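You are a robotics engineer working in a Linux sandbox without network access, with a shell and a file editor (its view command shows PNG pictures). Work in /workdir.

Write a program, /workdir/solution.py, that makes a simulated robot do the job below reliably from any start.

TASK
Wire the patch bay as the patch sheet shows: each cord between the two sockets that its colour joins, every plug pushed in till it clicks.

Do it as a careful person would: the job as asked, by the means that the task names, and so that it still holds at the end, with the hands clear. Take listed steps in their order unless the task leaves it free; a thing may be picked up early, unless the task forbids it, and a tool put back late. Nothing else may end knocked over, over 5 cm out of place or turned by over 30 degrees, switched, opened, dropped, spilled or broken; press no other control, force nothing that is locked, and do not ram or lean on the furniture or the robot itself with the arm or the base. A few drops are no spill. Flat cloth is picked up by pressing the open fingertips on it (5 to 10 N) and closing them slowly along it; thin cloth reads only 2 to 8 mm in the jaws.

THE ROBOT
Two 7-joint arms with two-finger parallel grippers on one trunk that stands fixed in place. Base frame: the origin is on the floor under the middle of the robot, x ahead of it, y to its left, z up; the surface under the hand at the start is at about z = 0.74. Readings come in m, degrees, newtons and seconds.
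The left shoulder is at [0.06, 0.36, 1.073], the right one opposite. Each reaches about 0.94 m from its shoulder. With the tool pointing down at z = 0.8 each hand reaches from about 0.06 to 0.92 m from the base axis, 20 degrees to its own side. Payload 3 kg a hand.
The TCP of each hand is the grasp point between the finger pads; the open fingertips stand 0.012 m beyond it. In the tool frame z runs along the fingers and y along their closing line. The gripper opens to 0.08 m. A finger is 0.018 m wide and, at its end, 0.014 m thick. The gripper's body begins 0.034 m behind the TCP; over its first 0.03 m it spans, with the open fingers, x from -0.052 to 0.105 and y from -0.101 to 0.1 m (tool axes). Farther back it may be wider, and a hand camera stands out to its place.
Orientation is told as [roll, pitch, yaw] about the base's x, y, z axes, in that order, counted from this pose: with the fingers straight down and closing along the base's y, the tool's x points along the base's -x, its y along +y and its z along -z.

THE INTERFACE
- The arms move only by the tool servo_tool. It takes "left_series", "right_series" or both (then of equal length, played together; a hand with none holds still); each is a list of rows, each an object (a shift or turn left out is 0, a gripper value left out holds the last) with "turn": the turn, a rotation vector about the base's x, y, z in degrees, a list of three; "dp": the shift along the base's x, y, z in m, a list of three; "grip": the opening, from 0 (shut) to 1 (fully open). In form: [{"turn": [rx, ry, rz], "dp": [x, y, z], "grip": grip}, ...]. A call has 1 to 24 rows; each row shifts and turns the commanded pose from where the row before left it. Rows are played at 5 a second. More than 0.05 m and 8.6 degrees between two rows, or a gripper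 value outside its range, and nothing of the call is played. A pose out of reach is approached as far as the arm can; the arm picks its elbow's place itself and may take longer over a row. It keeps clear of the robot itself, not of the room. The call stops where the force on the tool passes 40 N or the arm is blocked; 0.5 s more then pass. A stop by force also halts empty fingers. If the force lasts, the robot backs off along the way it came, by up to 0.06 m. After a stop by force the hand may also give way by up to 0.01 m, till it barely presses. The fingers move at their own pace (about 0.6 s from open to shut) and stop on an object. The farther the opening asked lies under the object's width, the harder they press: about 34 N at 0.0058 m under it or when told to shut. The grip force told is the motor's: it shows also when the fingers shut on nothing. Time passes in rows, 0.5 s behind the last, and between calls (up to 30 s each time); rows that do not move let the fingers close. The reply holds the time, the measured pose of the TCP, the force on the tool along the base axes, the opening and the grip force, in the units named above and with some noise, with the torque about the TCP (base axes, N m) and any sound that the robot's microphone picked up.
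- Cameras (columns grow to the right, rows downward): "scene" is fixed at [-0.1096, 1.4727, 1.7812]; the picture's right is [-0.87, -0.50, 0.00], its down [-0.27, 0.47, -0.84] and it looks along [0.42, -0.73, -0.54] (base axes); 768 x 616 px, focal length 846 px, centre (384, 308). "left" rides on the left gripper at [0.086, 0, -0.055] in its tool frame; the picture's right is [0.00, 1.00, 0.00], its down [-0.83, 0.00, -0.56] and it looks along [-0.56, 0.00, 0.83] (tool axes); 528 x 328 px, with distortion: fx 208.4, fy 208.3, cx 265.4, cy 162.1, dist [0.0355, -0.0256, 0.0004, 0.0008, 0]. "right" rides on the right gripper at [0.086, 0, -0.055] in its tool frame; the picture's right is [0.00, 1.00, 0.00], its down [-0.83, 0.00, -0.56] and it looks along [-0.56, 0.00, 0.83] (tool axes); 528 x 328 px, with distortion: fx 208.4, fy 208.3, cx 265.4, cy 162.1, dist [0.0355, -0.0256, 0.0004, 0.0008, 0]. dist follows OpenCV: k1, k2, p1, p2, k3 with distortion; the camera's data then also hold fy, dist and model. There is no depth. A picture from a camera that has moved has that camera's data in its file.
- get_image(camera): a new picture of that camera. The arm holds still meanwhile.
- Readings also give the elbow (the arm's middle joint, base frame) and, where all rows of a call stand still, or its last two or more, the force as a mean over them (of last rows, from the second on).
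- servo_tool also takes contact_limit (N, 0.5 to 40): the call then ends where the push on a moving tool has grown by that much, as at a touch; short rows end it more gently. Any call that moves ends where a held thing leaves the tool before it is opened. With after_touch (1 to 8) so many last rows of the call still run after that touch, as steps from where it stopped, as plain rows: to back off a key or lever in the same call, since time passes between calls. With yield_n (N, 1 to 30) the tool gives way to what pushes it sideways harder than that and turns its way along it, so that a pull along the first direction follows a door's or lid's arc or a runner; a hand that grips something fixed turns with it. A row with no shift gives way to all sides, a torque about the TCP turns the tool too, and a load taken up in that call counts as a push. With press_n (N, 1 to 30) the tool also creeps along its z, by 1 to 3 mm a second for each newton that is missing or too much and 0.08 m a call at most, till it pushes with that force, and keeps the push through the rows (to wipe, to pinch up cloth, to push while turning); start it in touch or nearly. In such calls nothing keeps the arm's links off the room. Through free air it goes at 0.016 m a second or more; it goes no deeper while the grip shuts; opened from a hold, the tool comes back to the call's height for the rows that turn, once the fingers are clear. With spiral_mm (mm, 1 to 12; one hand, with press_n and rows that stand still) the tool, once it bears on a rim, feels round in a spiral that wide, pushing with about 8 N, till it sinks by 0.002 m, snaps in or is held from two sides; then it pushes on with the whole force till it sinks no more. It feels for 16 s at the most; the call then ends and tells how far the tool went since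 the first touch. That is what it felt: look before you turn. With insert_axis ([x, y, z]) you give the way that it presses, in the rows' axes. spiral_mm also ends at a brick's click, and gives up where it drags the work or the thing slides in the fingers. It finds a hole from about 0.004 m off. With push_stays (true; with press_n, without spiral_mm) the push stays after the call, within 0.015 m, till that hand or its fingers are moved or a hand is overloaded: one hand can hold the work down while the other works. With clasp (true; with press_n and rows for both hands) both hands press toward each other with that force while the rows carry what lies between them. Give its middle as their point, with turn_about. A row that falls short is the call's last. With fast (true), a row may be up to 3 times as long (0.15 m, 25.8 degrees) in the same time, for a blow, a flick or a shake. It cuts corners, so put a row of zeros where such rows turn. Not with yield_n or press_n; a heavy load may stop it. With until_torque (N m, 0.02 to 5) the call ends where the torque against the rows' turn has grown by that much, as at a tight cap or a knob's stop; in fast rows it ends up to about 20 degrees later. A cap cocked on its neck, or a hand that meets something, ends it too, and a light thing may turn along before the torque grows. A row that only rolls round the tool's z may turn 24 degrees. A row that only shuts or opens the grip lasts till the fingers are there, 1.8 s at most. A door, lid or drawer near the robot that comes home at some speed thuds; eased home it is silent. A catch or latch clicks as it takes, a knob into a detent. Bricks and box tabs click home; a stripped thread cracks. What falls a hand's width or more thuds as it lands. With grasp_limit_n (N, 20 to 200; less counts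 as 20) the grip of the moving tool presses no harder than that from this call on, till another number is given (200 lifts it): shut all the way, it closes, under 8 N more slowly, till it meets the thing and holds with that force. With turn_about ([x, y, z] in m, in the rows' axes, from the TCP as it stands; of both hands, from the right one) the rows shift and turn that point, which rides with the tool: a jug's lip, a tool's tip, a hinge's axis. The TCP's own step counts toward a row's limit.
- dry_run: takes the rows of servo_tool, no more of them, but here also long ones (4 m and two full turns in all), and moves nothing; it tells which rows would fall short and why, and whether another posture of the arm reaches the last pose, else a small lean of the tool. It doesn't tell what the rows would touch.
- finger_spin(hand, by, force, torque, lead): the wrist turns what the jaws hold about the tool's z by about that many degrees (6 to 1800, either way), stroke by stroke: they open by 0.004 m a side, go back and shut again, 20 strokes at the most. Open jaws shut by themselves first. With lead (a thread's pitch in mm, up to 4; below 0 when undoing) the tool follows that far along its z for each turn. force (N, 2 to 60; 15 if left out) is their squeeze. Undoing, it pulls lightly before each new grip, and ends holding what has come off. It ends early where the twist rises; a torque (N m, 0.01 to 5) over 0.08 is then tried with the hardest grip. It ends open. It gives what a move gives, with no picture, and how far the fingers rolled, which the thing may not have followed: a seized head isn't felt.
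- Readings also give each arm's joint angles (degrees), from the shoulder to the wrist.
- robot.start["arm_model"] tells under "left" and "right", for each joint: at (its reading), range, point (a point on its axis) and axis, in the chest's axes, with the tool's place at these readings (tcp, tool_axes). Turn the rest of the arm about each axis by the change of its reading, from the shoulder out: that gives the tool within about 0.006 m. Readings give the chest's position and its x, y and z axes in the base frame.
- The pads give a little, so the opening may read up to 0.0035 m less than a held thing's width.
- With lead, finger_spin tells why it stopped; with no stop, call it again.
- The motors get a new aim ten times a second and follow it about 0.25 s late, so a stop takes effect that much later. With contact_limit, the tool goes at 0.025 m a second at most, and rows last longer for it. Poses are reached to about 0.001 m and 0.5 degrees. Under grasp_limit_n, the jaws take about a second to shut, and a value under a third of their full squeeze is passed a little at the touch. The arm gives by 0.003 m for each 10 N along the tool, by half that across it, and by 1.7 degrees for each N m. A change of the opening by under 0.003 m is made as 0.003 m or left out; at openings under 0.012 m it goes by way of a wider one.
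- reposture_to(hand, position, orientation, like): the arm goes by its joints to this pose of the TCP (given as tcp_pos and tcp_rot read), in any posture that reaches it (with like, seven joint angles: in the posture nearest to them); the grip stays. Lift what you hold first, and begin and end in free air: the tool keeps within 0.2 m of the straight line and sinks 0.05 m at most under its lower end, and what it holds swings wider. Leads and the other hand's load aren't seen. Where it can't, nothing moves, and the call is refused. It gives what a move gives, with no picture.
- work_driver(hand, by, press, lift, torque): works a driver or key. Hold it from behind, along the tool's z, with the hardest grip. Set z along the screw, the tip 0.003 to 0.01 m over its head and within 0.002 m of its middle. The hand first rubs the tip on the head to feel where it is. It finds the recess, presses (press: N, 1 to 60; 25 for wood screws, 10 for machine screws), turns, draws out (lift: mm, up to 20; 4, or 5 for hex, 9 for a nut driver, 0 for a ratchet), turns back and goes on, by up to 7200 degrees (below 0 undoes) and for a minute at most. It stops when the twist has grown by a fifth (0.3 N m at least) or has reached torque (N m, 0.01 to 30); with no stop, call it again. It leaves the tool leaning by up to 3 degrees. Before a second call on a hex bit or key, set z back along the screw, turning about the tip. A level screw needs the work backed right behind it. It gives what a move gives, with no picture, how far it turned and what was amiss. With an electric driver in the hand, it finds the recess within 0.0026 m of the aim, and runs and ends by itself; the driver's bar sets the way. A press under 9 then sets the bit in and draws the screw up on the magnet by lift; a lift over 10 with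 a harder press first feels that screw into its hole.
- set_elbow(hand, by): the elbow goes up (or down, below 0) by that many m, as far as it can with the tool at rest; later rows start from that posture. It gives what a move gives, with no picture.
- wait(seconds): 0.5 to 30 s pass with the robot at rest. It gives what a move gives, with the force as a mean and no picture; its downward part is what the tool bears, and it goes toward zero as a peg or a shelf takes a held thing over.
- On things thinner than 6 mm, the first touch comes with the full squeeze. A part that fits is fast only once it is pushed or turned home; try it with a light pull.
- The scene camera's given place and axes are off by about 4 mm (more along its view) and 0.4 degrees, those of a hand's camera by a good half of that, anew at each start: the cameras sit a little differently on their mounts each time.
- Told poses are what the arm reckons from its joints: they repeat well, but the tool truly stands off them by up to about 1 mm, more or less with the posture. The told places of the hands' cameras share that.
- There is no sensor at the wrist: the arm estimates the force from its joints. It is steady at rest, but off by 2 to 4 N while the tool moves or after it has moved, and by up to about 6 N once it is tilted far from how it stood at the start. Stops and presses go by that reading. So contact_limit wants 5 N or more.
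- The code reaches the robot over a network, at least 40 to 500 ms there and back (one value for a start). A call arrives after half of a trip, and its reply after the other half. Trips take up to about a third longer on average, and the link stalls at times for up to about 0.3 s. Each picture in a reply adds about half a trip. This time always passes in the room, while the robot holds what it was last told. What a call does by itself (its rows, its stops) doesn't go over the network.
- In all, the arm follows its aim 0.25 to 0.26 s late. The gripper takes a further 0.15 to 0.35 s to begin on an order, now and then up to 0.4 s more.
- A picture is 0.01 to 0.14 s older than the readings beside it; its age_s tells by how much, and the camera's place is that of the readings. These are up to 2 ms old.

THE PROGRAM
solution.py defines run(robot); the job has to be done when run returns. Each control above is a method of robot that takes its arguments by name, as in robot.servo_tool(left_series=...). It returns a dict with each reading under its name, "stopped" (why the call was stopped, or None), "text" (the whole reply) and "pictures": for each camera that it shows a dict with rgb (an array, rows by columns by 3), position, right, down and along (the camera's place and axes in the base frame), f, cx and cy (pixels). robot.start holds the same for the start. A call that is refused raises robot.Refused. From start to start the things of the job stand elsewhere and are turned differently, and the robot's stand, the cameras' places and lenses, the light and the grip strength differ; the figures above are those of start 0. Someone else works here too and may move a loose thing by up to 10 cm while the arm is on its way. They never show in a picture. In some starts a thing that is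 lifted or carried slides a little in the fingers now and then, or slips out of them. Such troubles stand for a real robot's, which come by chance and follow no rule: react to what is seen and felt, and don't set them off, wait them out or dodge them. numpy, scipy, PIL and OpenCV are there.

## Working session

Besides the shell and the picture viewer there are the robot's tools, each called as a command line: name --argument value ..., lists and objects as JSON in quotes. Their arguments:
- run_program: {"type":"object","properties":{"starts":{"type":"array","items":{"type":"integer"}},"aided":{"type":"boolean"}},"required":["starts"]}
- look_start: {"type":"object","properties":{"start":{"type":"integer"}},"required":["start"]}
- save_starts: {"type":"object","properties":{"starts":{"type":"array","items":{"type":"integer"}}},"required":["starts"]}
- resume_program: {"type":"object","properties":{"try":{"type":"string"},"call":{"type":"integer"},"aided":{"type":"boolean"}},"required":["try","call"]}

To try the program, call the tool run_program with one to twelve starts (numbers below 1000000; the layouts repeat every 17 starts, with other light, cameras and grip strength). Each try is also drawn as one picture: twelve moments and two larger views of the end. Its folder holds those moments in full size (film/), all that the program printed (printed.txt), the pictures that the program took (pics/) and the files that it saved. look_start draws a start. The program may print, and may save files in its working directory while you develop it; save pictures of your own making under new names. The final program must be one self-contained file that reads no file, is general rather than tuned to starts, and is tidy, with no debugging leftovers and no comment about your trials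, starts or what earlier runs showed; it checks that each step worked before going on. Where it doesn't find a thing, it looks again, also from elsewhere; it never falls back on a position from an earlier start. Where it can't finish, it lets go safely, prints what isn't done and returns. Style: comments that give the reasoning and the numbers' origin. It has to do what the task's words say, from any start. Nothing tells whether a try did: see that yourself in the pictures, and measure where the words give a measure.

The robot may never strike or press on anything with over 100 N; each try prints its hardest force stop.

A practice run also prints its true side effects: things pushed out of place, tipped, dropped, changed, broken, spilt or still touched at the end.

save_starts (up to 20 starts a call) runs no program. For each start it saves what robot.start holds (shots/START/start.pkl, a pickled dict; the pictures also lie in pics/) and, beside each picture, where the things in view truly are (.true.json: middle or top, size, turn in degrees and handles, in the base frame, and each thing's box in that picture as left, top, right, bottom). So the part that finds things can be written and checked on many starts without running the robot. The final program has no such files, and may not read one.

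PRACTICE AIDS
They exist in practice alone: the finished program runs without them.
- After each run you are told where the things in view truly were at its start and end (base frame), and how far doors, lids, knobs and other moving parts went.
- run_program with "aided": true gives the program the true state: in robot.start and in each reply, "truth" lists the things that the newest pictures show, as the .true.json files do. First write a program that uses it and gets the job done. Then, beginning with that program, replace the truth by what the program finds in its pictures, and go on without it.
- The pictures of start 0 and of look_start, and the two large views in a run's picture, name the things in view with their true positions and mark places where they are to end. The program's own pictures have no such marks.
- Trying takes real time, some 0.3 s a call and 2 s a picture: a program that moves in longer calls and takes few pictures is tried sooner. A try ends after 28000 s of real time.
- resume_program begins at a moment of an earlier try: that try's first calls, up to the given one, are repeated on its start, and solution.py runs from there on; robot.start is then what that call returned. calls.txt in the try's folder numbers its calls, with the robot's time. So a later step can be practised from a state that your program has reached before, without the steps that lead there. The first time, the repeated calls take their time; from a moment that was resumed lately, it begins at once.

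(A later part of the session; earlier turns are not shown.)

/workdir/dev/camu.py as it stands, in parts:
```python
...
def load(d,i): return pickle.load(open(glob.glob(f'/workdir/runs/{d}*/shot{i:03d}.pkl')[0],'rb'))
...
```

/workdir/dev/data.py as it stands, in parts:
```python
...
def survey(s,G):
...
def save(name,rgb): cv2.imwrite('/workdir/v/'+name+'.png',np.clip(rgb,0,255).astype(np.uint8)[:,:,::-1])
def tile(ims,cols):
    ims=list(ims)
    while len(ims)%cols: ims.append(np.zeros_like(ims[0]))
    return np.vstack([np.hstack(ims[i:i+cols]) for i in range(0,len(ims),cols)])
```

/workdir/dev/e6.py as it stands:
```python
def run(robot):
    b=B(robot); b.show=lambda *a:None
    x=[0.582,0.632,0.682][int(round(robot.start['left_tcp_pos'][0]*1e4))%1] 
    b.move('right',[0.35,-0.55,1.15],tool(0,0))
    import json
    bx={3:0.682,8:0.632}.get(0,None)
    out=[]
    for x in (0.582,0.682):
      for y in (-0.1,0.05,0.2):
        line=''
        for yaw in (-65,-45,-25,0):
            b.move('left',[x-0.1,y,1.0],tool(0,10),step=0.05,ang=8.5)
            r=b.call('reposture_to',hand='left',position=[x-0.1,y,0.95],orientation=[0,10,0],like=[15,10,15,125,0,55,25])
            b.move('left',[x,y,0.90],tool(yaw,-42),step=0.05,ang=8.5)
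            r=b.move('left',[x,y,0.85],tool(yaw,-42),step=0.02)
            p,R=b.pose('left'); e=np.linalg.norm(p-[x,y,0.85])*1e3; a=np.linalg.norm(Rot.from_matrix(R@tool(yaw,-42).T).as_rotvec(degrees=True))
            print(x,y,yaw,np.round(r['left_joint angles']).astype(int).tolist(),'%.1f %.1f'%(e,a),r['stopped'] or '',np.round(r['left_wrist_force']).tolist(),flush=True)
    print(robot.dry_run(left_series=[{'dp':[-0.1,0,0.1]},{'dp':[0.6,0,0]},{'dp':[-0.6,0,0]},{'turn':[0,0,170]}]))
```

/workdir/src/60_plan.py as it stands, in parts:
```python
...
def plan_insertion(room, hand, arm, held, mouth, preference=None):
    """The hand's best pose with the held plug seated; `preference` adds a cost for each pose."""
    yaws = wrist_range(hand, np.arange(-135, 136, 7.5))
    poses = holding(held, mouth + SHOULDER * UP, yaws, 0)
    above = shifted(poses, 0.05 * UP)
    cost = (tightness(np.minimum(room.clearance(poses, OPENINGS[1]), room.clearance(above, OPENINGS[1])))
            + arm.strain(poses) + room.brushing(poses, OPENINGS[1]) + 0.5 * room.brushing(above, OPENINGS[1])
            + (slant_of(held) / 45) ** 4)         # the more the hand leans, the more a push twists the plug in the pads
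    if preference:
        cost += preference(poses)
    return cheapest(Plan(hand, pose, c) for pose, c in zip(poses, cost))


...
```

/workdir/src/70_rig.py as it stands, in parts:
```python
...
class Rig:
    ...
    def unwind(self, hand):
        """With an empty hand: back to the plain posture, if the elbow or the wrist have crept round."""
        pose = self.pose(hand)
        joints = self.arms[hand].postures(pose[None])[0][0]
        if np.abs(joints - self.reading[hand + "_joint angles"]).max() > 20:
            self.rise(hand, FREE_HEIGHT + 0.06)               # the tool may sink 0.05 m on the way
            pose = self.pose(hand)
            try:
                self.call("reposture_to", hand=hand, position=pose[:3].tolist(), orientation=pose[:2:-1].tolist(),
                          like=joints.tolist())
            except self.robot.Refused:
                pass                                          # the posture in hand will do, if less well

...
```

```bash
        match = outline_score([close], plug.colour, plug.middle[None], plug.pin[None])[0]
        note("close", hand, match, plug.score, plug.middle - grasp.plug.middle, angle_between(plug.pin, grasp.plug.pin))
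        if match < 0.5:
            raise Setback(f"the {plug.colour} plug is no longer where it was")
        grasp = cheapest(g for g in plan_grasps(room, hand, rig.arms[hand], plug)
                         if g.slant == grasp.slant and rig.miss(hand, shifted(g.pose, STAND_OFF * g.out)) < 0.035)
        if not grasp:
            raise Setback(f"there is no room to take the {plug.colour} plug")
        rig.move(hand, shifted(grasp.pose, 0.03 * grasp.out), within=0.0012, step=0.015, opening=grasp.opening)
        stopped = rig.servo(hand, [grasp.pose], step=0.005, contact_limit=TOUCH)
        note("down", stopped, rig.pose(hand) - grasp.pose)
        if rig.miss(hand, grasp.pose) > 0.0035:
            raise Setback(f"the fingers met something above the {plug.colour} plug")
        rig.set_opening(hand, 0)
        held = in_hand(rig.pose(hand), plug)
        held.middle[1], held.pin = 0, unit(held.pin * [1, 0, 1])      # closing centres it and lines it up
        self.held = hand, held
        self.check_grip()
        snap(rig, hand, "grasped", held)
        rig.move(hand, shifted(grasp.pose, 0.03 * grasp.out + 0.02 * UP), step=0.012)
        self.check_grip()
        return grasp

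    def check_grip(self):
        hand, held = self.held
        if not HELD_WIDTH[0] < self.rig.width(hand) < HELD_WIDTH[1]:
            raise Setback(f"the {hand} hand has no {held.colour} plug (jaws at {self.rig.width(hand):.3f} m)")

    def carry(self, *way, step=0.03, **options):
        hand, held = self.held
        self.last_seen[held.colour] = way[-1][:3]
        try:
            self.rig.move(hand, *way, step=step, **options)
        except Setback:
            self.last_seen[held.colour] = self.rig.pose(hand)[:3]
            raise
        self.check_grip()

    def hang_over(self, point, yaw):
        """Lift the whole cord off the table and bring it over a point, passing in front of the bay."""
        hand, held = self.held
        here = self.rig.pose(hand)
        pitch = np.clip(45 - slant_of(held), 0, 25)
        front = min(here[0], self.bay.origin[0] - 0.19)
        self.carry(np.r_[here[:2], 0.95, here[3], (here[4] + pitch) / 2, 0],
                   np.r_[(here[0] + front) / 2, here[1], HANG_HEIGHT, here[3], pitch, 0],
                   np.r_[front, here[1], HANG_HEIGHT, here[3], pitch, 0],
                   np.r_[point[:2], HANG_HEIGHT, yaw, pitch, 0], within=0.02)
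        return pitch

    def lay_down(self, room, receiver, keep_front_free=False):
        """Lay the held plug on a free part of the table, where `receiver` can take it slanted."""
        rig, (hand, held) = self.rig, self.held
        anchors = [self.bay.socket(s) for s, colour in self.seated.items() if colour == held.colour]
        busy = {c for c in self.wiring if c == held.colour or list(self.seated.values()).count(c) == 2}
        clutter = np.concatenate([np.zeros((0, 3))] + [p for c, p in self.clutter.items() if c not in busy])

        def extra(middles, pins):
            if anchors:           # the cord is 0.37 m long and pulls a plug back that is laid much further off
                away = middles - anchors[0]
                return 100 * np.maximum(np.linalg.norm(away, axis=1) - 0.22, 0) + 3 * (1 - (unit(away) * pins).sum(1))
            aside = np.abs(middles[:, 1] - self.bay.origin[1])
            return 30 * np.maximum(0.3 - aside, 0) if keep_front_free else 3 * aside

        rest = plan_rest(room, rig.arms, hand, held, receiver, clutter, extra)
        if not rest:
            raise Setback(f"there is no place to lay the {held.colour} cord")
        note("rest", rest.middle, rest.pin, rest.cost)
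        above = shifted(rest.pose, 0.03 * UP)
        if anchors:
            self.carry(np.r_[rig.pose(hand)[:2], 0.89, rig.pose(hand)[3:]], np.r_[rest.pose[:2], 0.89, rest.pose[3:]], above)
        else:
            # The free plug lands first and topples; the rest of the cord is drawn out from it.
            landing = rest.middle - 0.16 * rest.pin
            pitch = self.hang_over(landing, rest.pose[3])
            self.carry(np.r_[landing[:2], 1.04, rest.pose[3], pitch, 0], shifted(rest.pose, 0.12 * UP), above)
        rig.servo(hand, [rest.pose], step=0.005, contact_limit=TOUCH)
        self.last_seen[held.colour] = rest.middle
        self.release(UP)

    def release(self, away):
        rig, (hand, _) = self.rig, self.held
        rig.set_opening(hand, OPENINGS[0])
        self.held = None
        rig.servo(hand, [shifted(rig.pose(hand), 0.06 * away)], step=0.015)

    def insert(self, socket, insertion):
        """Bring the held plug over its socket and push it home."""
        rig, (hand, held) = self.rig, self.held
        mouth, yaw = self.bay.socket(socket), insertion.pose[3]
        seated = holding(held, mouth + SHOULDER * UP, yaw, 0)
        lean = -turn(UP, yaw)[:, 0]                           # from the socket towards the wrist
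        pin_length = TIP - SHOULDER
        hover = shifted(seated, (pin_length + 0.012) * UP)
        beside = shifted(seated, 0.085 * UP + 0.04 * lean)
        if self.partner(held.colour, socket) in self.seated:
            here = rig.pose(hand)
            self.carry(np.r_[here[:2], 0.87, here[3:]], beside, step=0.02)
        else:
            # The free plug is set down in front of the bay, where the hand can get at it afterwards.
            landing = np.array([max(self.bay.origin[0] - 0.2, 0.38), (mouth + 0.1 * lean)[1]])
            pitch = self.hang_over(landing, yaw)
            self.carry(np.r_[landing, 1.04, yaw, pitch - 10, 0], beside)
            self.last_seen[held.colour] = np.r_[self.bay.origin[0] - 0.1, landing[1], LYING]
        looked_for = self.last_seen[held.colour]
        self.carry(hover, step=0.012, within=0.0007)
        self.last_seen[held.colour] = looked_for
        snap(rig, hand, "hover", held)
        rig.sounds = ""
        for _ in range(3):
            stopped = rig.servo(hand, [shifted(seated, -0.002 * UP)], step=0.004, contact_limit=TOUCH)
            note("in", stopped, rig.pose(hand) - seated, rig.sounds, rig.reading[hand + "_wrist_force"])
            rig.call("servo_tool", **{hand + "_series": [{}] * 2}, press_n=22, spiral_mm=5, insert_axis=[0, 0, -1])
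            note("press", rig.reading["stopped"], rig.pose(hand) - seated, rig.sounds, rig.reading[hand + "_wrist_force"])
            if "snap" in rig.sounds:
                break
            rig.servo(hand, [hover], step=0.005)
        else:
            raise Setback(f"the {held.colour} plug did not go in")
        snap(rig, hand, "seated", held)
        self.seated[socket] = held.colour
        self.release(-tool_axes(rig.pose(hand)[3:])[:, 2])
        rig.rise(hand, FREE_HEIGHT)
        rig.unwind(hand)

    def recover(self):
        """After a setback: nothing in the hands, and both of them up."""
        rig = self.rig
        if self.held:
            hand, held = self.held
            if HELD_WIDTH[0] < rig.width(hand) < HELD_WIDTH[1]:
                rig.servo(hand, [shifted(rig.pose(hand), 0.04 * UP)], step=0.01)
                self.lay_down(Room(self.bay, self.sheet, self.seated, [], {}), hand)
            else:
                self.release(UP)
        for hand in SIDE:
            if rig.pose(hand)[2] < 0.9:
                rig.servo(hand, [shifted(rig.pose(hand), 0.04 * UP)], step=0.01)
            rig.rise(hand, FREE_HEIGHT)
            rig.unwind(hand)

    def move_aside(self, colour):
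        """Take a cord off the one that is wanted."""
        views, room, plugs = self.locate(colour)
        grasp = cheapest(g for plug in plugs for hand, arm in self.rig.arms.items()
                         for g in plan_grasps(room, hand, arm, plug) if g.slant > 65)
        if not grasp:
            raise Setback(f"the {colour} cord can't be moved aside")
        self.pick(grasp, views, room)
        self.lay_down(room, grasp.hand, keep_front_free=True)

    def connect(self, colour, socket):
        regrasps, moved, hand = 0, set(), None
        for _ in range(8):
            try:
                views, room, plugs = self.locate(colour, hand)
                grasp, insertion = self.choose(room, plugs, socket, may_regrasp=regrasps < 2)
                note("plan", colour, socket, [(p.middle, p.pin, p.score) for p in plugs], grasp.hand, grasp.pose, grasp.slant,
                     grasp.opening, grasp.cost, grasp.blocker, insertion and (insertion.pose[3], insertion.cost))
                if grasp.blocker not in (None, colour, *moved, *self.seated.values()):
                    moved.add(grasp.blocker)
                    self.move_aside(grasp.blocker)
                    continue
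                self.pick(grasp, views, room)
                if insertion:
                    self.insert(socket, insertion)
                    return True
                regrasps += 1
                hand = self.best_hand(room, colour, socket).hand
                self.lay_down(room, hand)
            except Setback as setback:
                print(f"Trying again: {setback}.")
                hand = None
                self.recover()
        return False

    def wire(self):
        for colour, socket in working_order(self.wiring):
            if socket not in self.seated:
                self.connect(colour, socket)


def run(robot):
    job = Job(robot)
    try:
        job.survey()
        job.wire()
    except Setback as setback:
        print(f"Stopped: {setback}.")
    for hand in SIDE:
        job.rig.park(hand)
E
cat > dev/wrap.py <<'E'


# ---- development wrapper (not part of the final program) ----
import pickle as _pk, time as _time, traceback as _tb
np.set_printoptions(precision=4, suppress=True, linewidth=250)
_LOG = []; _R = [None]
def _fmt(x):
    if isinstance(x, (float, np.floating)): return '%.3g' % x
    if isinstance(x, np.ndarray): return '[' + ' '.join('%.4f' % v if abs(v) < 1 else '%.1f' % v for v in x.ravel()) + ']'
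    if isinstance(x, (list, tuple)): return '(' + ', '.join(map(_fmt, x)) + ')'
    return str(x)
def note(*a):
    _R[0].out.write('#%d t%.0f ' % (len(_LOG), _R[0].t) + ' '.join(map(_fmt, a)) + '\n'); _R[0].out.flush()
def snap(rig, hand, tag, held):
    r = rig.robot.get_image(camera=hand); rig.robot.tag(tag, held)
    msg = ''
    if 'truth' in r:
        tcp, T = tool_pose(rig.reading, hand); mine = tcp + T @ held.at(0.008)
        tt = [t for t in r['truth'] if t['name'] == held.colour + ' cord plug']
        if tt:
            t = min(tt, key=lambda t: np.linalg.norm(mine - t['centre']))
            msg = 'true-mine mm %s tool %s tilt %s mine %.0f' % (np.round((t['centre'] - mine) * 1e3, 1), np.round((t['centre'] - mine) @ T * 1e3, 1), t.get('tilt'), angle_between(T @ held.pin, -UP))
    note(tag, msg, 'w', rig.width(hand), 'q', np.round(rig.reading[hand + '_joint angles']).astype(int).tolist())
    if tag != 'grasped': rig.robot.get_image(camera='scene'); rig.robot.tag(tag, held)
class _Rec:
    def __init__(s, robot):
        s.robot, s.start, s.Refused, s.t = robot, robot.start, robot.Refused, 0
        s.out = open('notes.txt', 'w'); s.f = open('log.pkl', 'wb'); _pk.dump(('start', {}, dict(robot.start)), s.f)
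    def tag(s, tag, held): _pk.dump(('tag', dict(tag=tag, colour=held.colour, middle=held.middle, pin=held.pin), {}), s.f); s.f.flush()
    def __getattr__(s, name):
        def call(**k):
            r = getattr(s.robot, name)(**k); _LOG.append(name); s.t = r.get('time', s.t)
            d = dict(r); d.pop('text', None) if name != 'dry_run' else None
            d['pictures'] = {c: dict(p, rgb=cv2.imencode('.png', p['rgb'])[1]) for c, p in r.get('pictures', {}).items()}
            _pk.dump((name, k, d), s.f); s.f.flush()
            if name == 'servo_tool' and (r['stopped'] or r.get('heard')) and 'press_n' not in k: note('  stop/sound', r['stopped'], r.get('heard'))
            return r
        return call
_run = run; _print = print
def print(*a): note('PRINT', *a); _print(*a)
def run(robot):
    _R[0] = _Rec(robot); t = _time.time()
    try: _run(_R[0])
    except Exception: note(_tb.format_exc()); raise
    finally: note('real %.0f s' % (_time.time() - t))
E
cat > dev/build.sh <<'E'
#!/bin/bash
cd /workdir; cat src/*.py dev/wrap.py > solution.py; python -c "import ast;ast.parse(open('solution.py').read())"; wc -l solution.py
E
chmod +x dev/build.sh; dev/build.sh
cat > dev/t8.py <<'E'
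from data import *
import time
G=source(); globals().update({k:v for k,v in G.items() if not k.startswith('__')})
fits=pickle.load(open('dev/fits.pkl','rb'))
for s in range(17):
    V=survey(s,G)
    for v in V: v.remount(fits[s][2][v.hand])
    class R: start=pickle.load(open(f'shots/{s}/start.pkl','rb'))
    j=Job(R); j.bay=Bay(*fits[s][0],fits[s][1]); j.sheet,j.wiring=(read_sheet(V[4]) or read_sheet(V[5]))
    for v in V[:4]: add_evidence(v,j.bay,j.sheet)
    rooms=[j.take_stock([V[a],V[a+2]]) for a in (0,1)]
    if s==0: print(working_order(j.wiring))
    print(s,end=' '); t=time.time(); gone=set()
    for c,sock in working_order(j.wiring):
        if sock[0]==0:
            r=rooms[c in('blue','orange','yellow')]
            room=Room(j.bay,j.sheet,j.seated,[p for p in r.loose if p.colour not in gone],{k:v for k,v in r.cords.items() if k not in gone})
            plugs=[p for p in room.loose if p.colour==c and p.score>0.45]
            try:
                g,i=j.choose(room,plugs,sock,True); b=j.best_hand(room,c,sock)
                print(f'{c[0]}:{g.hand[0]}{g.slant:.0f}/{g.cost:.1f}'+(f'!{g.blocker[0]}' if g.blocker else '')+(f'>{i.pose[3]:.0f}/{i.cost:.1f}' if i else f'STAGE({b.hand[0]}{b.pose[3]:.0f}/{b.cost:.1f})'),end=' ')
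            except Exception as e: print(c[0],repr(e)[:30],end=' ')
            gone.add(c)
        j.seated[sock]=c
    print('%.0fs'%(time.time()-t))
E
python dev/t8.py
```

```text
1434 solution.py
[('green', (0, 3)), ('blue', (0, 4)), ('green', (1, 5)), ('blue', (1, 1)), ('white', (0, 5)), ('white', (1, 7)), ('yellow', (0, 1)), ('yellow', (1, 0)), ('red', (0, 0)), ('red', (1, 2)), ('orange', (0, 7)), ('orange', (1, 4))]
0 g:l50/1.4>-128/2.4 b:l90/1.4STAGE(r15/1.0) w:l70/0.2STAGE(r128/0.7) y:r40/3.4>68/3.8 r:l44/1.0>-135/2.1 o:r44/1.0>75/1.3 3s
1 g:l44/0.3>-128/1.8 b:l90/3.5!bSTAGE(r15/1.0) w:l70/0.0STAGE(r128/0.7) y:r40/3.4>68/3.8 r:l50/2.1>-82/2.1 o:r44/2.8>75/1.3 3s
2 g:l50/0.7>-128/2.4 b:r44/1.8>135/2.4 w:l70/2.0STAGE(r135/0.7) y:r44/4.3!y>128/3.0 r:l44/3.6>-135/2.0 o:r50/0.7>90/2.3 3s
3 g:r90/1.1STAGE(r8/0.8) b:r44/1.8>8/1.7 w:l40/3.1>0/4.3 y:r57/1.4STAGE(l-105/0.7) r:l44/0.3>-82/1.2 o:r50/2.0>120/2.8 3s
4 g:l90/0.0STAGE(r135/0.7) b:r50/1.7>135/4.1 w:l57/2.5STAGE(r135/0.7) y:r44/1.0>128/2.7 r:l44/1.1>-90/1.5 o:r44/0.3>82/1.6 3s
5 g:l50/0.8>-128/2.4 b:r44/0.3>8/1.8 w:l70/0.7STAGE(r135/0.7) y:r44/1.7>120/3.4 r:l44/0.3>-82/1.3 o:r44/1.0>82/1.5 3s
6 g:l44/1.4>-128/1.8 b:r44/1.7>135/1.9 w:l40/4.0>-8/5.1 y:r44/3.8!y>128/2.7 r:l44/0.4>-82/1.5 o:r50/0.7>135/2.5 3s
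7 g:l70/5.7!rSTAGE(r128/0.7) b:r40/2.8>15/1.2 w:l90/2.8STAGE(r135/0.7) y:l50/0.6>-128/1.7 r:l44/2.5>-90/1.5 o:r44/1.8>75/1.5 3s
8 g:r110/1.5STAGE(r135/0.7) b:r44/3.4>135/1.9 w:l40/2.6>0/5.6 y:r44/2.5>128/2.7 r:l44/1.1>-82/1.2 o:r44/0.3>82/1.5 3s
9 g:l50/3.2>-128/2.4 b:r90/0.0STAGE(r135/0.8) w:l40/3.0>-8/4.6 y:r44/1.7>128/2.7 r:l44/1.0>-82/1.5 o:r44/0.3>82/1.6 3s
10 g:l44/1.0>-8/1.4 b:r110/6.5!ySTAGE(r135/0.7) w:l40/3.7>-8/4.4 y:r44/0.3>128/3.0 r:l50/0.1>-82/2.0 o:r44/2.3>135/1.9 3s
11 g:l40/2.0>-15/1.4 b:l90/1.3STAGE(r128/0.8) w:l57/1.3STAGE(r128/0.8) y:r44/2.4>128/2.8 r:l44/0.3>-82/1.5 o:r44/0.6>82/1.6 3s
12 g:l40/2.0>-225/1.0 b:r90/3.2!bSTAGE(r128/0.7) w:l90/2.0STAGE(r135/0.7) y:r44/0.3>120/5.4 r:l44/1.0>-135/2.1 o:r44/0.3>75/1.5 3s
13 g:l44/0.3>-225/1.4 b:l110/2.7STAGE(r128/0.7) w:l40/3.1>-232/5.2 y:l44/1.4>-75/2.3 r:l50/1.0>-75/2.3 o:r44/1.7>135/1.9 3s
14 g:l44/5.3!r>-128/1.8 b:r90/0.1STAGE(r135/0.8) w:l40/3.1>-8/4.6 y:r30/0.0>-8/1.2 r:l44/0.8>-82/1.5 o:r44/0.3>82/1.6 3s
15 g:l90/0.7STAGE(r135/0.7) b:r44/5.2!b>135/1.9 w:l57/3.5!wSTAGE(r135/0.7) y:r44/1.8>128/2.9 r:l44/0.3>-135/2.1 o:r44/0.6>82/1.6 3s
16 g:r44/0.4>128/1.0 b:l90/1.4STAGE(r135/0.7) w:l90/2.1STAGE(r135/0.7) y:r44/2.4>120/3.5 r:l44/1.4>-82/1.3 o:r44/0.4>82/1.5 3s
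```

```bash
cd /workdir && wc -l src/*.py dev/wrap.py && sed -i 's/    yaws = wrist_range(hand, np.arange(-135, 136, 7.5))/    yaws = -SIDE[hand] * np.arange(-75, 136, 7.5)/' src/60_plan.py && dev/build.sh
```

```text
   59 src/10_base.py
   78 src/20_view.py
  143 src/30_bay.py
   99 src/35_sheet.py
  226 src/40_plug.py
  138 src/50_arm.py
  150 src/60_plan.py
  131 src/70_rig.py
  365 src/80_job.py
   45 dev/wrap.py
 1434 total
1434 solution.py
```

run_program --starts '[5,11,16]' --aided true

```text
start 5: the program crashed; ended at 1213 s after 484 calls; force stops 1, the hardest at 44 N; side effects: none; picture: runs/009_start5/film.png
truly, at the start (base frame, m): green patch cord middle [0.627, 0.272, 0.743]; green cord plug middle [0.503, 0.24, 0.747], turned 96.0 degrees; green cord plug middle [0.499, 0.282, 0.747], turned -85.0 degrees; red patch cord middle [0.69, 0.328, 0.743]; red cord plug middle [0.562, 0.326, 0.747], turned -99.0 degrees; red cord plug middle [0.568, 0.367, 0.747], turned 82.0 degrees; white patch cord middle [0.582, 0.409, 0.743]; white cord plug middle [0.466, 0.351, 0.747], turned 96.0 degrees; white cord plug middle [0.462, 0.393, 0.747], turned -84.0 degrees; blue patch cord middle [0.561, -0.221, 0.744]; blue cord plug middle [0.437, -0.252, 0.747], turned 95.0 degrees; blue cord plug middle [0.434, -0.21, 0.747], turned 95.0 degrees; orange patch cord middle [0.625, -0.304, 0.743]; orange cord plug middle [0.508, -0.355, 0.747], turned -76.0 degrees; orange cord plug middle [0.498, -0.314, 0.747], turned 105.0 degrees; yellow patch cord middle [0.597, -0.404, 0.743]
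truly, at the end (base frame, m): green patch cord middle [0.702, -0.064, 0.865]; green cord plug middle [0.632, -0.065, 0.796], turned 22.0 degrees; green cord plug middle [0.688, 0.021, 0.796], turned -117.0 degrees; red patch cord middle [0.659, -0.011, 0.857]; red cord plug middle [0.688, 0.15, 0.796], turned -147.0 degrees; red cord plug middle [0.677, -0.2, 0.784], turned -151.0 degrees; white patch cord middle [0.378, 0.143, 0.744]; white cord plug middle [0.529, 0.193, 0.747], turned -99.0 degrees; white cord plug middle [0.379, -0.015, 0.748], turned 162.0 degrees; blue patch cord middle [0.622, -0.032, 0.905]; blue cord plug middle [0.633, 0.048, 0.815], turned -169.0 degrees; blue cord plug middle [0.688, -0.022, 0.803], turned 135.0 degrees; orange patch cord middle [0.625, -0.304, 0.743]; orange cord plug middle [0.508, -0.355, 0.747], turned -76.0 degrees; orange cord plug middle [0.498, -0.314, 0.747], turned 105.0 degrees; yellow patch cord middle [0.689, 0.175, 0.807]
Trying again: the white plug is no longer where it was.
Trying again: the white plug is no longer where it was.
Trying again: the white plug is no longer where it was.
Trying again: the white plug is no longer where it was.
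Trying again: the white plug is no longer where it was.
Trying again: the white plug is no longer where it was.
Trying again: the white plug is no longer where it was.
Trying again: the white plug is no longer where it was.
Trying again: the white plug is no longer where it was.
Trying again: the white plug is no longer where it was.
Trying again: the white plug is no longer where it was.
Trying again: the white plug is no longer where it was.
Trying again: the white plug is no longer where it was.
Trying again: the white plug is no longer where it was.
Trying again: the white plug is no longer where it was.
Trying again: the yellow plug did not go in.
Trying again: the red plug did not go in.
Stopped: there is no place to lay the red cord.
Traceback (most recent call last):
  File "solution.py", line 1432, in run
    try: _run(_R[0])
         ~~~~^^^^^^^
  File "solution.py", line 1389, in run
    job.rig.park(hand)
    ~~~~~~~~~~~~^^^^^^
  File "solution.py", line 1009, in park
    self.travel(hand, goal, within=0.02, step=0.048)
    ~~~~~~~~~~~^^^^^^^^^^^^^^^^^^^^^^^^^^^^^^^^^^^^^
  File "solution.py", line 989, in travel
    return self.move(hand, goal, **options)
           ~~~~~~~~~^^^^^^^^^^^^^^^^^^^^^^^
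  File "solution.py", line 969, in move
    raise Setback(f"the {hand} hand did not arrive ({stopped or 'out of reach'})")
<run_path>.Setback: the right hand did not arrive (stopped in row 8 (right hand): the held thing left the tool; the commanded pose is now the measured one)

start 11: the program ran to its end; ended at 1226 s after 599 calls; force stops 1, the hardest at 40 N; side effects: none; picture: runs/009_start11/film.png
truly, at the start (base frame, m): green patch cord middle [0.702, 0.227, 0.743]; green cord plug middle [0.578, 0.195, 0.747], turned 96.0 degrees; green cord plug middle [0.575, 0.237, 0.747], turned -86.0 degrees; red patch cord middle [0.594, 0.305, 0.743]; red cord plug middle [0.478, 0.251, 0.747], turned -75.0 degrees; red cord plug middle [0.467, 0.291, 0.747], turned 106.0 degrees; white patch cord middle [0.639, 0.447, 0.743]; white cord plug middle [0.522, 0.395, 0.747], turned 105.0 degrees; white cord plug middle [0.512, 0.436, 0.747], turned -76.0 degrees; blue patch cord middle [0.56, -0.325, 0.743]; blue cord plug middle [0.431, -0.311, 0.747], turned -120.0 degrees; blue cord plug middle [0.452, -0.274, 0.747], turned 61.0 degrees; orange patch cord middle [0.628, -0.379, 0.743]; orange cord plug middle [0.502, -0.401, 0.747], turned -90.0 degrees; orange cord plug middle [0.502, -0.359, 0.747], turned 91.0 degrees; yellow patch cord middle [0.513, -0.433, 0.743]
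truly, at the end (base frame, m): green patch cord middle [0.65, -0.11, 0.819]; green cord plug middle [0.582, -0.115, 0.796], turned 99.0 degrees; green cord plug middle [0.638, -0.029, 0.796], turned -129.0 degrees; red patch cord middle [0.658, 0.016, 0.824]; red cord plug middle [0.582, 0.014, 0.796], turned 38.0 degrees; red cord plug middle [0.638, 0.1, 0.796], turned -103.0 degrees; white patch cord middle [0.467, 0.047, 0.748]; white cord plug middle [0.385, -0.061, 0.747], turned -56.0 degrees; white cord plug middle [0.375, 0.0, 0.748], turned -2.0 degrees; blue patch cord middle [0.604, -0.05, 0.83]; blue cord plug middle [0.638, -0.072, 0.796], turned 119.0 degrees; blue cord plug middle [0.582, 0.057, 0.796], turned 147.0 degrees; orange patch cord middle [0.587, -0.125, 0.833]; orange cord plug middle [0.638, -0.201, 0.796], turned 73.0 degrees; orange cord plug middle [0.582, -0.072, 0.796], turned -73.0 degrees; yellow patch cord middle [0.627, 0.126, 0.798]
Trying again: the white plug did not go in.
Trying again: the white plug did not go in.
Trying again: the white plug is no longer where it was.
Trying again: the white plug is no longer where it was.
Trying again: the white plug is no longer where it was.
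Trying again: the white plug is no longer where it was.
Trying again: the white plug is no longer where it was.
Trying again: the white plug is no longer where it was.
Trying again: the white plug is no longer where it was.
Trying again: the white plug is no longer where it was.
Trying again: the white plug is no longer where it was.
Trying again: the white plug is no longer where it was.
Trying again: the white plug is no longer where it was.
Trying again: the white plug is no longer where it was.
Trying again: the white plug is no longer where it was.
Trying again: the white plug is no longer where it was.
Trying again: the yellow plug did not go in.
Trying again: there is no room to take a yellow plug.
Trying again: there is no room to take a yellow plug.
Trying again: there is no room to take a yellow plug.
Trying again: there is no room to take a yellow plug.
Trying again: there is no room to take a yellow plug.
Trying again: there is no room to take a yellow plug.
Trying again: there is no room to take a yellow plug.
Trying again: the fingers met something above the red plug.

start 16: the program ran to its end; ended at 425 s after 170 calls; force stops 1, the hardest at 40 N; side effects: pb blue b is still touched; picture: runs/009_start16/film.png
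truly, at the start (base frame, m): green patch cord middle [0.57, 0.21, 0.743]; green cord plug middle [0.443, 0.18, 0.747], turned 84.0 degrees; green cord plug middle [0.449, 0.222, 0.747], turned -98.0 degrees; red patch cord middle [0.648, 0.309, 0.743]; red cord plug middle [0.528, 0.272, 0.747], turned 102.0 degrees; red cord plug middle [0.52, 0.309, 0.747], turned 96.0 degrees; white patch cord middle [0.62, 0.34, 0.746]; white cord plug middle [0.509, 0.41, 0.747], turned 49.0 degrees; white cord plug middle [0.559, 0.453, 0.747], turned 37.0 degrees; blue patch cord middle [0.587, -0.188, 0.745]; blue cord plug middle [0.499, -0.166, 0.747], turned -74.0 degrees; blue cord plug middle [0.488, -0.125, 0.747], turned 106.0 degrees; orange patch cord middle [0.564, -0.281, 0.743]; orange cord plug middle [0.46, -0.355, 0.747], turned -64.0 degrees; orange cord plug middle [0.442, -0.317, 0.747], turned 116.0 degrees; yellow patch cord middle [0.694, -0.429, 0.743]
truly, at the end (base frame, m): green patch cord middle [0.613, 0.097, 0.797]; green cord plug middle [0.688, 0.022, 0.796], turned 145.0 degrees; green cord plug middle [0.478, 0.035, 0.747], turned 112.0 degrees; red patch cord middle [0.648, 0.308, 0.743]; red cord plug middle [0.525, 0.294, 0.747], turned -97.0 degrees; red cord plug middle [0.519, 0.32, 0.747], turned 88.0 degrees; white patch cord middle [0.621, 0.34, 0.746]; white cord plug middle [0.509, 0.41, 0.747], turned 31.0 degrees; white cord plug middle [0.559, 0.453, 0.747], turned 37.0 degrees; blue patch cord middle [0.393, 0.53, 0.961]; blue cord plug middle [0.376, 0.515, 0.771], turned -148.0 degrees; blue cord plug middle [0.352, 0.55, 1.147], turned 158.0 degrees; orange patch cord middle [0.564, -0.281, 0.743]; orange cord plug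 middle [0.461, -0.355, 0.747], turned -64.0 degrees; orange cord plug middle [0.442, -0.317, 0.747], turned 119.0 degrees; yellow patch cord middle [0.694, -0.429, 0.743]
Trying again: the green plug did not go in.
Trying again: the left hand did not arrive (out of reach).
Trying again: the blue plug did not go in.
Stopped: there is no place to lay the blue cord.
```

```bash
cd /workdir && cut -c1-250 runs/009_start11/notes.txt | grep -v "stop/sound" | head -75; tail -1 runs/009_start11/notes.txt
```

```text
#30 t51 plan green (0, 3) (([0.5841 0.2372 0.7470], [-0.9959 -0.0901 0.0000], 0.788), ([0.5878 0.1953 0.7470], [-0.9955 -0.0949 0.0000], 0.735)) left [0.5951 0.2382 0.7555 5.2 46.0 -0.0001] 44 0.028 4.48 green (-128, 1.78)
#32 t54 close left 0.868 0.853 [0.0001 0.0001 0.0027] 4.43
#35 t60 down None [-0.0006 0.0003 0.0002 0.2172 0.2255 0.3001]
#37 t62 grasped true-mine mm [-1.2 -0.  -2.1] tool [-0.5  0.1  2.4] tilt 90 mine 86 w 0.0132 q (18, 52, -10, 87, 17, 83, 5)
#45 t79 hover true-mine mm [-1.1 -1.4 -2.2] tool [ 0.2 -0.   2.8] tilt 5 mine 0 w 0.0132 q (36, 51, -18, 79, 58, 78, -132)
#47 t82 in stopped in row 10 (left hand): the force on the tool changed by as much as was asked; the commanded pose now lies on the row's line, as far along as the tool got [0.0013 0.0014 0.0138 0.2000 -0.1260 0.2000]  (3, 0.1, -0.2)
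#48 t92 press stopped in row 2 (left hand): it sank and bears again, or is held from two sides; the commanded pose is now the measured one [0.0040 0.0021 0.0003 -0.5000 -2.3 -2.5] snap (-1.7, -0.2, 3.6)
#49 t92 seated true-mine mm [-1.3 -2.3 -0.1] tool [-1.7  0.5  1.9] tilt 2 mine 3 w 0.0132 q (32, 58, -14, 72, 56, 80, -132)
#61 t111 plan blue (0, 4) (([0.4384 -0.3153 0.7470], [-0.8697 0.4935 0.0000], 0.837), ([0.4591 -0.2790 0.7470], [-0.8701 0.4928 0.0000], 0.82)) right [0.4480 -0.3207 0.7555 -29.6 46.0 -0.0001] 44 0.028 7.03 None (128, 2.94)
#63 t116 close right 0.873 0.851 [0.0003 -0.0004 0.0045] 4.64
#65 t119 down None [-0.0000 0.0001 0.0006 0.1407 0.0373 -0.2999]
#67 t121 grasped true-mine mm [-0.7  0.8 -2.8] tool [-1.1  0.3  2.8] tilt 90 mine 85 w 0.0132 q (-4, 31, 2, 129, 19, 59, 12)
#75 t138 hover true-mine mm [-2.1  2.3 -2.1] tool [-0.8  0.3  3.7] tilt 5 mine 0 w 0.0132 q (26, 44, -13, 88, 50, 77, -138)
#77 t141 in stopped in row 8 (right hand): the force on the tool changed by as much as was asked; the commanded pose now lies on the row's line, as far along as the tool got [0.0012 -0.0006 0.0204 0.0000 -0.0365 0.0000]  (2.9, -2.3, -1)
#78 t148 press stopped in row 2 (right hand): it sank and bears again, or is held from two sides; the commanded pose is now the measured one [0.0042 -0.0035 0.0000 1.3 -3.2 0.7000] snap (-0.3, -1.1, 2.2)
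#79 t148 seated true-mine mm [-2.6  2.5  0.1] tool [-2.5  0.4  2.5] tilt 0 mine 3 w 0.0132 q (22, 51, -10, 83, 50, 79, -140)
#91 t170 plan green (1, 5) (([0.4370 0.0286 0.7470], [-0.6170 0.7870 0.0000], 0.804)) left [0.4388 0.0263 0.7527 -51.9 -0.0000 -0.0001] 90 0.028 2.19 None None
#93 t176 close left 0.836 0.844 [-0.0001 0.0002 0.0000] 0.119
#95 t179 down None [-0.0001 -0.0009 0.0007 -0.0784 0.0000 0.0001]
#97 t180 grasped true-mine mm [-0.5  1.2  0. ] tool [1.3 0.3 0. ] tilt 90 mine 90 w 0.0132 q (20, 32, 17, 132, -28, 19, 10)
#98 t182 rest [0.4200 0.0500 0.7470] [-0.0000 1.0 -0.0000] 12
#109 t205 plan green (1, 5) (([0.4208 0.0487 0.7470], [-0.5704 0.8214 0.0000], 0.83)) right [0.4271 0.0396 0.7557 -55.2 33.0 -0.0001] 57 0.028 1.34 None (52.5, 5.97)
#111 t211 close right 0.874 0.867 [-0.0002 -0.0003 0.0045] 4.25
#113 t215 down None [-0.0004 -0.0003 -0.0003 -0.4409 -0.1576 -0.2999]
#115 t216 grasped true-mine mm [-0.6  1.4 -3.9] tool [-0.6  0.3  4.1] tilt 90 mine 86 w 0.013 q (16, 38, 27, 126, 35, 22, 60)
#121 t229 hover true-mine mm [ 2.3  2.7 -2.3] tool [ 0.  -0.2  4.3] tilt 5 mine 0 w 0.013 q (-55, 72, 65, 121, -156, 8, 74)
#123 t232 in stopped in row 7 (right hand): the force on the tool changed by as much as was asked; the commanded pose now lies on the row's line, as far along as the tool got [-0.0007 -0.0001 0.0215 1.0 0.0559 -0.9000]  (-2, -2.1, 2.4)
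#124 t238 press stopped in row 2 (right hand): it sank and bears again, or is held from two sides; the commanded pose is now the measured one [-0.0026 -0.0038 0.0015 -0.7000 -2.7 -0.3000] snap (-2.7, -2.2, 2.2)
#125 t238 seated true-mine mm [ 2.7  3.8 -1.2] tool [-1.3  0.2  4.6] tilt 1 mine 3 w 0.013 q (-60, 87, 64, 121, -158, 12, 62)
#135 t254 plan blue (1, 1) (([0.4675 -0.0874 0.7532], [-0.7965 -0.5452 -0.2615], 0.808)) left [0.4742 -0.0810 0.7615 25.9 16.8 -15.1] 57 0.028 3.38 None (-82.5, 4.23)
#139 t266 close left 0.852 0.829 [-0.0002 0.0004 0.0018] 1.38
#141 t269 down None [-0.0002 0.0004 0.0001 -0.0557 -0.2212 -0.2532]
#143 t270 grasped true-mine mm [ 0.2  0.1 -1.7] tool [-0.6  0.4  1.6] tilt 77 mine 74 w 0.013 q (22, 41, 23, 118, 18, 16, 51)
#149 t281 hover true-mine mm [ 0.8 -1.6 -0.6] tool [-0.4  0.6  1.7] tilt 4 mine 0 w 0.013 q (-51, 79, 65, 126, -50, 10, -50)
#151 t284 in stopped in row 8 (left hand): the force on the tool changed by as much as was asked; the commanded pose now lies on the row's line, as far along as the tool got [0.0003 0.0005 0.0187 -0.2000 0.1214 -0.0000]  (-1.4, 1.9, 1)
#152 t288 press stopped in row 2 (left hand): it sank and bears again, or is held from two sides; the commanded pose is now the measured one [-0.0004 0.0027 -0.0003 -0.7000 -2.2 0.5000] snap (-2.7, 1, 2.1)
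#153 t288 seated true-mine mm [ 0.7 -2.4  0.5] tool [-1.7  0.4  1.8] tilt 1 mine 2 w 0.0132 q (-51, 86, 62, 124, -51, 9, -56)
#163 t303 plan white (0, 5) (([0.5207 0.4379 0.7470], [-0.9664 -0.2570 0.0000], 0.8), ([0.5311 0.3970 0.7470], [-0.9701 -0.2429 0.0000], 0.787)) left [0.5313 0.4407 0.7553 14.9 49.5 -0.0001] 40.5 0.028 3.88 None (-7.5, 4.62)
#165 t307 close left 0.712 0.782 [-0.0004 -0.0005 0.0000] 0.529
#167 t311 down None [-0.0001 -0.0000 0.0005 -0.2619 -0.0000 -0.1999]
#169 t312 grasped true-mine mm [-0.5 -0.4 -0. ] tool [ 0.4 -0.3  0.5] tilt 90 mine 90 w 0.0132 q (-12, 48, 1, 97, 2, 84, 2)
#177 t329 hover true-mine mm [-1.1 -0.1 -0.6] tool [ 1.2 -0.2 -0.3] tilt 3 mine 0 w 0.0129 q (28, 43, 14, 96, -84, 27, 101)
#179 t331 in stopped in row 6 (left hand): the force on the tool changed by as much as was asked; the commanded pose now lies on the row's line, as far along as the tool got [0.0004 0.0001 0.0298 0.2000 -0.0004 0.1000]  (-1.4, 1.1, 2)
#180 t348 press None [-0.0018 0.0051 0.0266 0.3000 -0.0004 -1.0000]  (-2.9, -2.6, 8.3)
#182 t352 in stopped in row 6 (left hand): the force on the tool changed by as much as was asked; the commanded pose now lies on the row's line, as far along as the tool got [0.0007 0.0026 0.0265 -0.3000 0.1996 0.8000]  (-1.4, 1.1, 1.4)
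#183 t369 press None [-0.0019 0.0071 0.0229 0.9000 0.1996 -0.4000]  (-2.4, -2.6, 9.8)
#185 t373 in stopped in row 9 (left hand): the force on the tool changed by as much as was asked; the commanded pose now lies on the row's line, as far along as the tool got [0.0012 0.0007 0.0135 0.1000 0.0996 0.1000]  (-0.4, 2, 3.9)
#186 t390 press None [0.0015 0.0004 0.0067 -0.9000 -0.2004 -0.3000]  (2.9, 0.3, 7.8)
#187 t392 PRINT Trying again: the white plug did not go in.
#188 t394 rest [0.3800 -0.1000 0.7470] [-0.5000 0.8660 -0.0000] 3.52
#202 t424 plan white (0, 5) (([0.3880 -0.1044 0.7470], [-0.5528 0.8333 0.0000], 0.837), ([0.4946 -0.1873 0.7470], [0.9995 -0.0304 0.0000], 0.553)) right [0.3941 -0.1135 0.7555 -56.4 46.0 -0.0001] 44 0.028 0.7 None (128, 1.88)
#204 t432 close right 0.675 0.775 [0.0001 -0.0002 0.0000] 0.514
#206 t435 down None [-0.0004 -0.0003 -0.0004 -0.0750 0.3000 -0.2999]
#208 t436 grasped true-mine mm [-0.1  0.2  1. ] tool [ 0.9  0.  -0.5] tilt 85 mine 90 w 0.0134 q (12, 29, 11, 138, 62, 46, 20)
#215 t453 hover true-mine mm [ 0.7 -1.  -0.9] tool [ 1.5  0.  -0.2] tilt 5 mine 0 w 0.0132 q (33, 46, -27, 90, 57, 84, -144)
#217 t456 in stopped in row 5 (right hand): the force on the tool changed by as much as was asked; the commanded pose now lies on the row's line, as far along as the tool got [0.0005 -0.0002 0.0322 -0.2000 -0.1999 -0.0000]  (0, -1.7, 3.6)
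#218 t469 press stopped in row 2 (right hand): it sank and bears again, or is held from two sides; the commanded pose is now the measured one [0.0034 -0.0031 0.0185 -0.5000 -1.2 0.8000]  (-0.1, -2.6, 1.8)
#220 t472 in stopped in row 6 (right hand): the force on the tool changed by as much as was asked; the commanded pose now lies on the row's line, as far along as the tool got [0.0007 -0.0003 0.0277 0.0000 -0.0999 -0.2000]  (1.2, -2.5, 0.3)
#221 t482 press stopped in row 2 (right hand): it sank and bears again, or is held from two sides; the commanded pose is now the measured one [0.0020 -0.0028 0.0167 -0.7000 -0.5999 -0.7000]  (-0.1, -1.1, 6.2)
#223 t485 in stopped in row 6 (right hand): the force on the tool changed by as much as was asked; the commanded pose now lies on the row's line, as far along as the tool got [0.0010 -0.0004 0.0264 0.2000 -0.0999 0.0000]  (1, -1.9, 2)
#224 t490 press stopped in row 2 (right hand): it sank and bears again, or is held from two sides; the commanded pose is now the measured one [0.0004 0.0003 0.0097 0.8000 0.1001 -0.3000]  (-1.2, -2.2, 3.6)
#225 t492 PRINT Trying again: the white plug did not go in.
#226 t494 rest [0.3800 0.0000 0.7470] [-0.5000 -0.8660 -0.0000] 2.71
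#241 t526 plan white (0, 5) (([0.3906 -0.0547 0.7470], [-0.7742 -0.6330 0.0000], 0.869), ([0.3759 0.0084 0.7470], [-0.1093 -0.9940 0.0000], 0.765)) right [0.3991 -0.0477 0.7555 39.3 46.0 -0.0000] 44 0.028 3.44 None (128, 1.88)
#244 t537 close right 0.397 0.617 [-0.0001 0.0000 0.0000] 0.16
#244 t537 PRINT Trying again: the white plug is no longer where it was.
#250 t544 plan white (0, 5) (([0.3754 0.0087 0.7507], [-0.1146 -0.9814 -0.1539], 0.86), ([0.3900 -0.0547 0.7470], [-0.7712 -0.6365 0.0000], 0.858)) right [0.3766 0.0190 0.7555 83.3 45.1 0.0001] 36 0.028 0.996 None (90, 2.42)
#252 t552 close right 0 0.39 [-0.0003 -0.0006 -0.0037] 8.89
#252 t552 PRINT Trying again: the white plug is no longer where it was.
#258 t561 plan white (0, 5) (([0.3757 0.0081 0.7507], [-0.1214 -0.9802 -0.1564], 0.872), ([0.3900 -0.0549 0.7470], [-0.7712 -0.6366 0.0000], 0.845)) right [0.3770 0.0183 0.7557 82.9 40.5 0.0001] 40.5 0.028 1.64 None (128, 2.87)
#260 t569 close right 0.0112 0.399 [-0.0002 0.0003 -0.0037] 9
#260 t569 PRINT Trying again: the white plug is no longer where it was.
#266 t578 plan white (0, 5) (([0.3903 -0.0550 0.7470], [-0.7726 -0.6349 0.0000], 0.85), ([0.3754 0.0082 0.7470], [-0.1156 -0.9933 0.0000], 0.838)) right [0.3988 -0.0481 0.7555 39.4 46.0 -0.0000] 44 0.028 2.93 None (128, 1.88)
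#268 t584 close right 0.407 0.615 [-0.0000 0.0001 0.0000] 0.343
#268 t584 PRINT Trying again: the white plug is no longer where it was.
#599 t1226 real 2205 s
```

View /workdir/runs/009_start11/film.png

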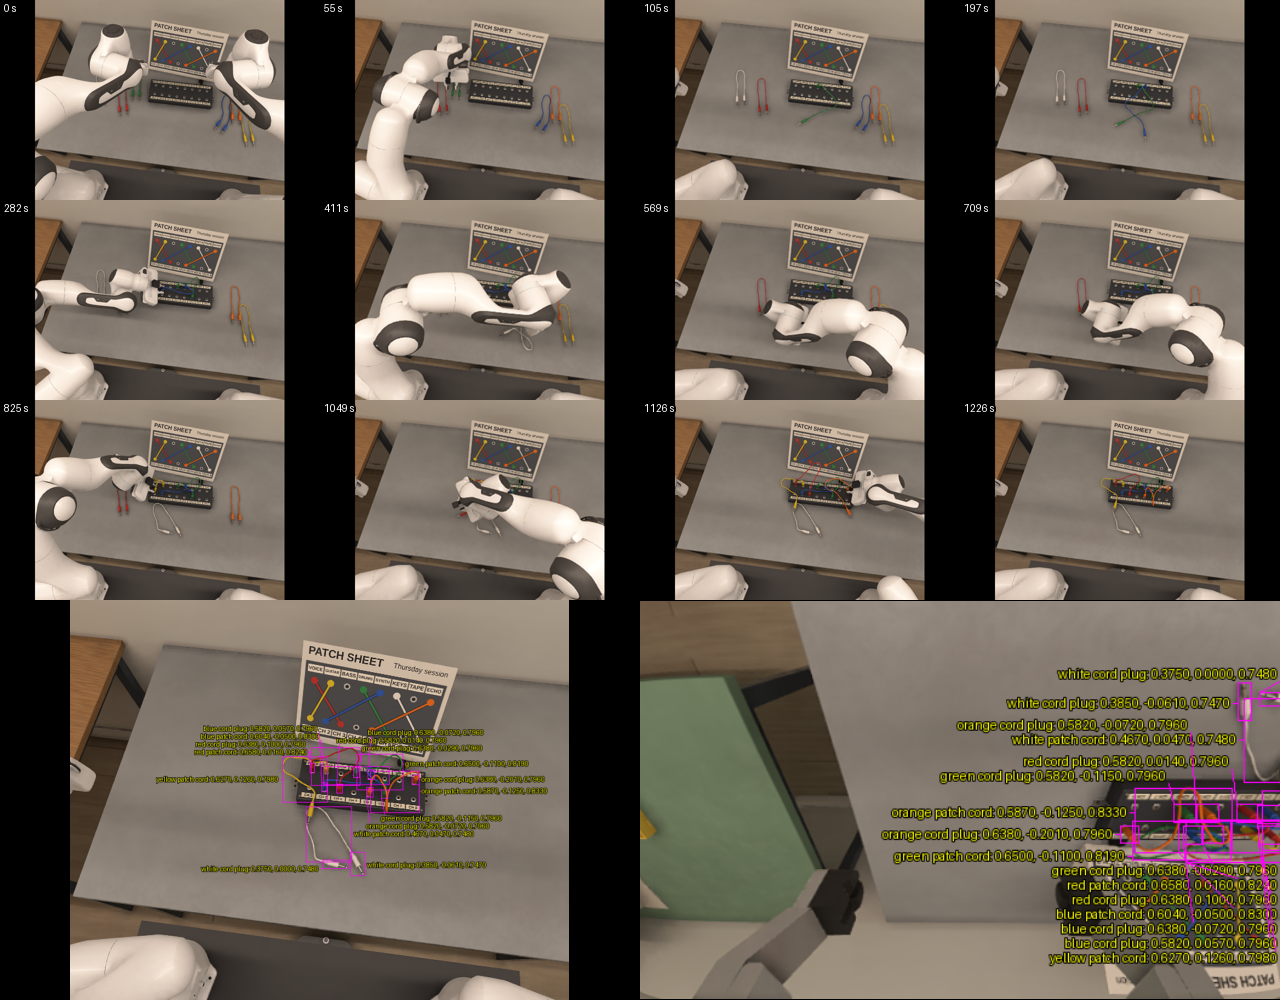

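```bash
cd /workdir && cat >> dev/data.py <<'E'
class Log:
    """calls[i] = (name, args, reply) numbered as in notes.txt; tags[i] = tag dict of picture i"""
    def __init__(s,run):
        s.dir=glob.glob(f'/workdir/runs/{run}*')[0]; s.calls=[]; s.tags={}
        with open(s.dir+'/log.pkl','rb') as f:
            while True:
                try: c=pickle.load(f)
                except Exception: break
                if c[0]=='tag': s.tags[len(s.calls)-1]=c[1]
                else: s.calls.append(c)
    def pic(s,i):
        c,p=next(iter(s.calls[i][2]['pictures'].items())); return c,dict(p,rgb=cv2.imdecode(p['rgb'],1))
    def pics(s,a=1,b=10**6): return [i for i in range(max(a,1),min(b+1,len(s.calls))) if s.calls[i][0]=='get_image']
    def reading(s,i):
        while 'left_tcp_pos' not in s.calls[i][2]: i-=1
        return s.calls[i][2]
    def view(s,i,G,mounts=None):
        c,p=s.pic(i); return G['View'](p,c,s.reading(i),mounts[c] if mounts else np.zeros(6))
    def job(s,G):
        """replay the survey"""
        class Fake:
            start=s.calls[0][2]; Refused=KeyError; n=0
            def __getattr__(f,name):
                def call(**k):
                    f.n+=1; nm,a,r=s.calls[f.n]
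                    assert nm==name,(f.n,nm,name)
                    return dict(r,pictures={c:dict(p,rgb=cv2.imdecode(p['rgb'],1)) for c,p in r['pictures'].items()})
                return call
            def tag(f,*a): pass
        j=G['Job'](Fake()); j.survey(); return j
E
cat > dev/lv.py <<'E'
# lv.py run i,j,k|a-b cols [scale]
from data import *
L=Log(sys.argv[1]); idx=[]
for t in sys.argv[2].split(','):
    idx+=L.pics(*map(int,t.split('-'))) if '-' in t else [int(t)]
k=float(sys.argv[4]) if len(sys.argv)>4 else 1; ims=[]
for i in idx:
    c,p=L.pic(i); im=p['rgb']
    if c=='scene':
        q=(np.array([0.62,L.reading(i)['left_tcp_pos'][1]*0+float(os.environ.get('Y',0)),0.85])-p['position']); u=p['cx']+p['f']*q@p['right']/(q@p['along']); v=p['cy']+p['f']*q@p['down']/(q@p['along'])
        z=p['f']/(q@p['along'])*0.75/528
        im=cv2.warpAffine(im,np.array([[z,0,u-264*z],[0,z,v-164*z]]),(528,328),flags=cv2.WARP_INVERSE_MAP|cv2.INTER_CUBIC)
    im=np.clip(im*(135/np.percentile(im,60)),0,255).astype(np.uint8) if np.percentile(im,60)<110 and np.percentile(im,60)>60 else im
    im=cv2.resize(im,None,fx=k,fy=k,interpolation=cv2.INTER_CUBIC if k>1 else cv2.INTER_AREA)
    cv2.putText(im,f"{i} {c} {L.tags.get(i,{}).get('tag','')}",(5,18),0,0.6,(255,255,0),2); ims.append(im)
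save('m',tile(ims,int(sys.argv[3])))
E
python dev/lv.py 009_start11 88,90,132,134,177,178,215,216,244,252,238,240 3
```

```text
Traceback (most recent call last):
  File "/workdir/dev/lv.py", line 8, in <module>
    c,p=L.pic(i); im=p['rgb']
        ~~~~~^^^
  File "/workdir/dev/data.py", line 34, in pic
    c,p=next(iter(s.calls[i][2]['pictures'].items())); return c,dict(p,rgb=cv2.imdecode(p['rgb'],1))
        ~~~~^^^^^^^^^^^^^^^^^^^^^^^^^^^^^^^^^^^^^^^^^
StopIteration
```

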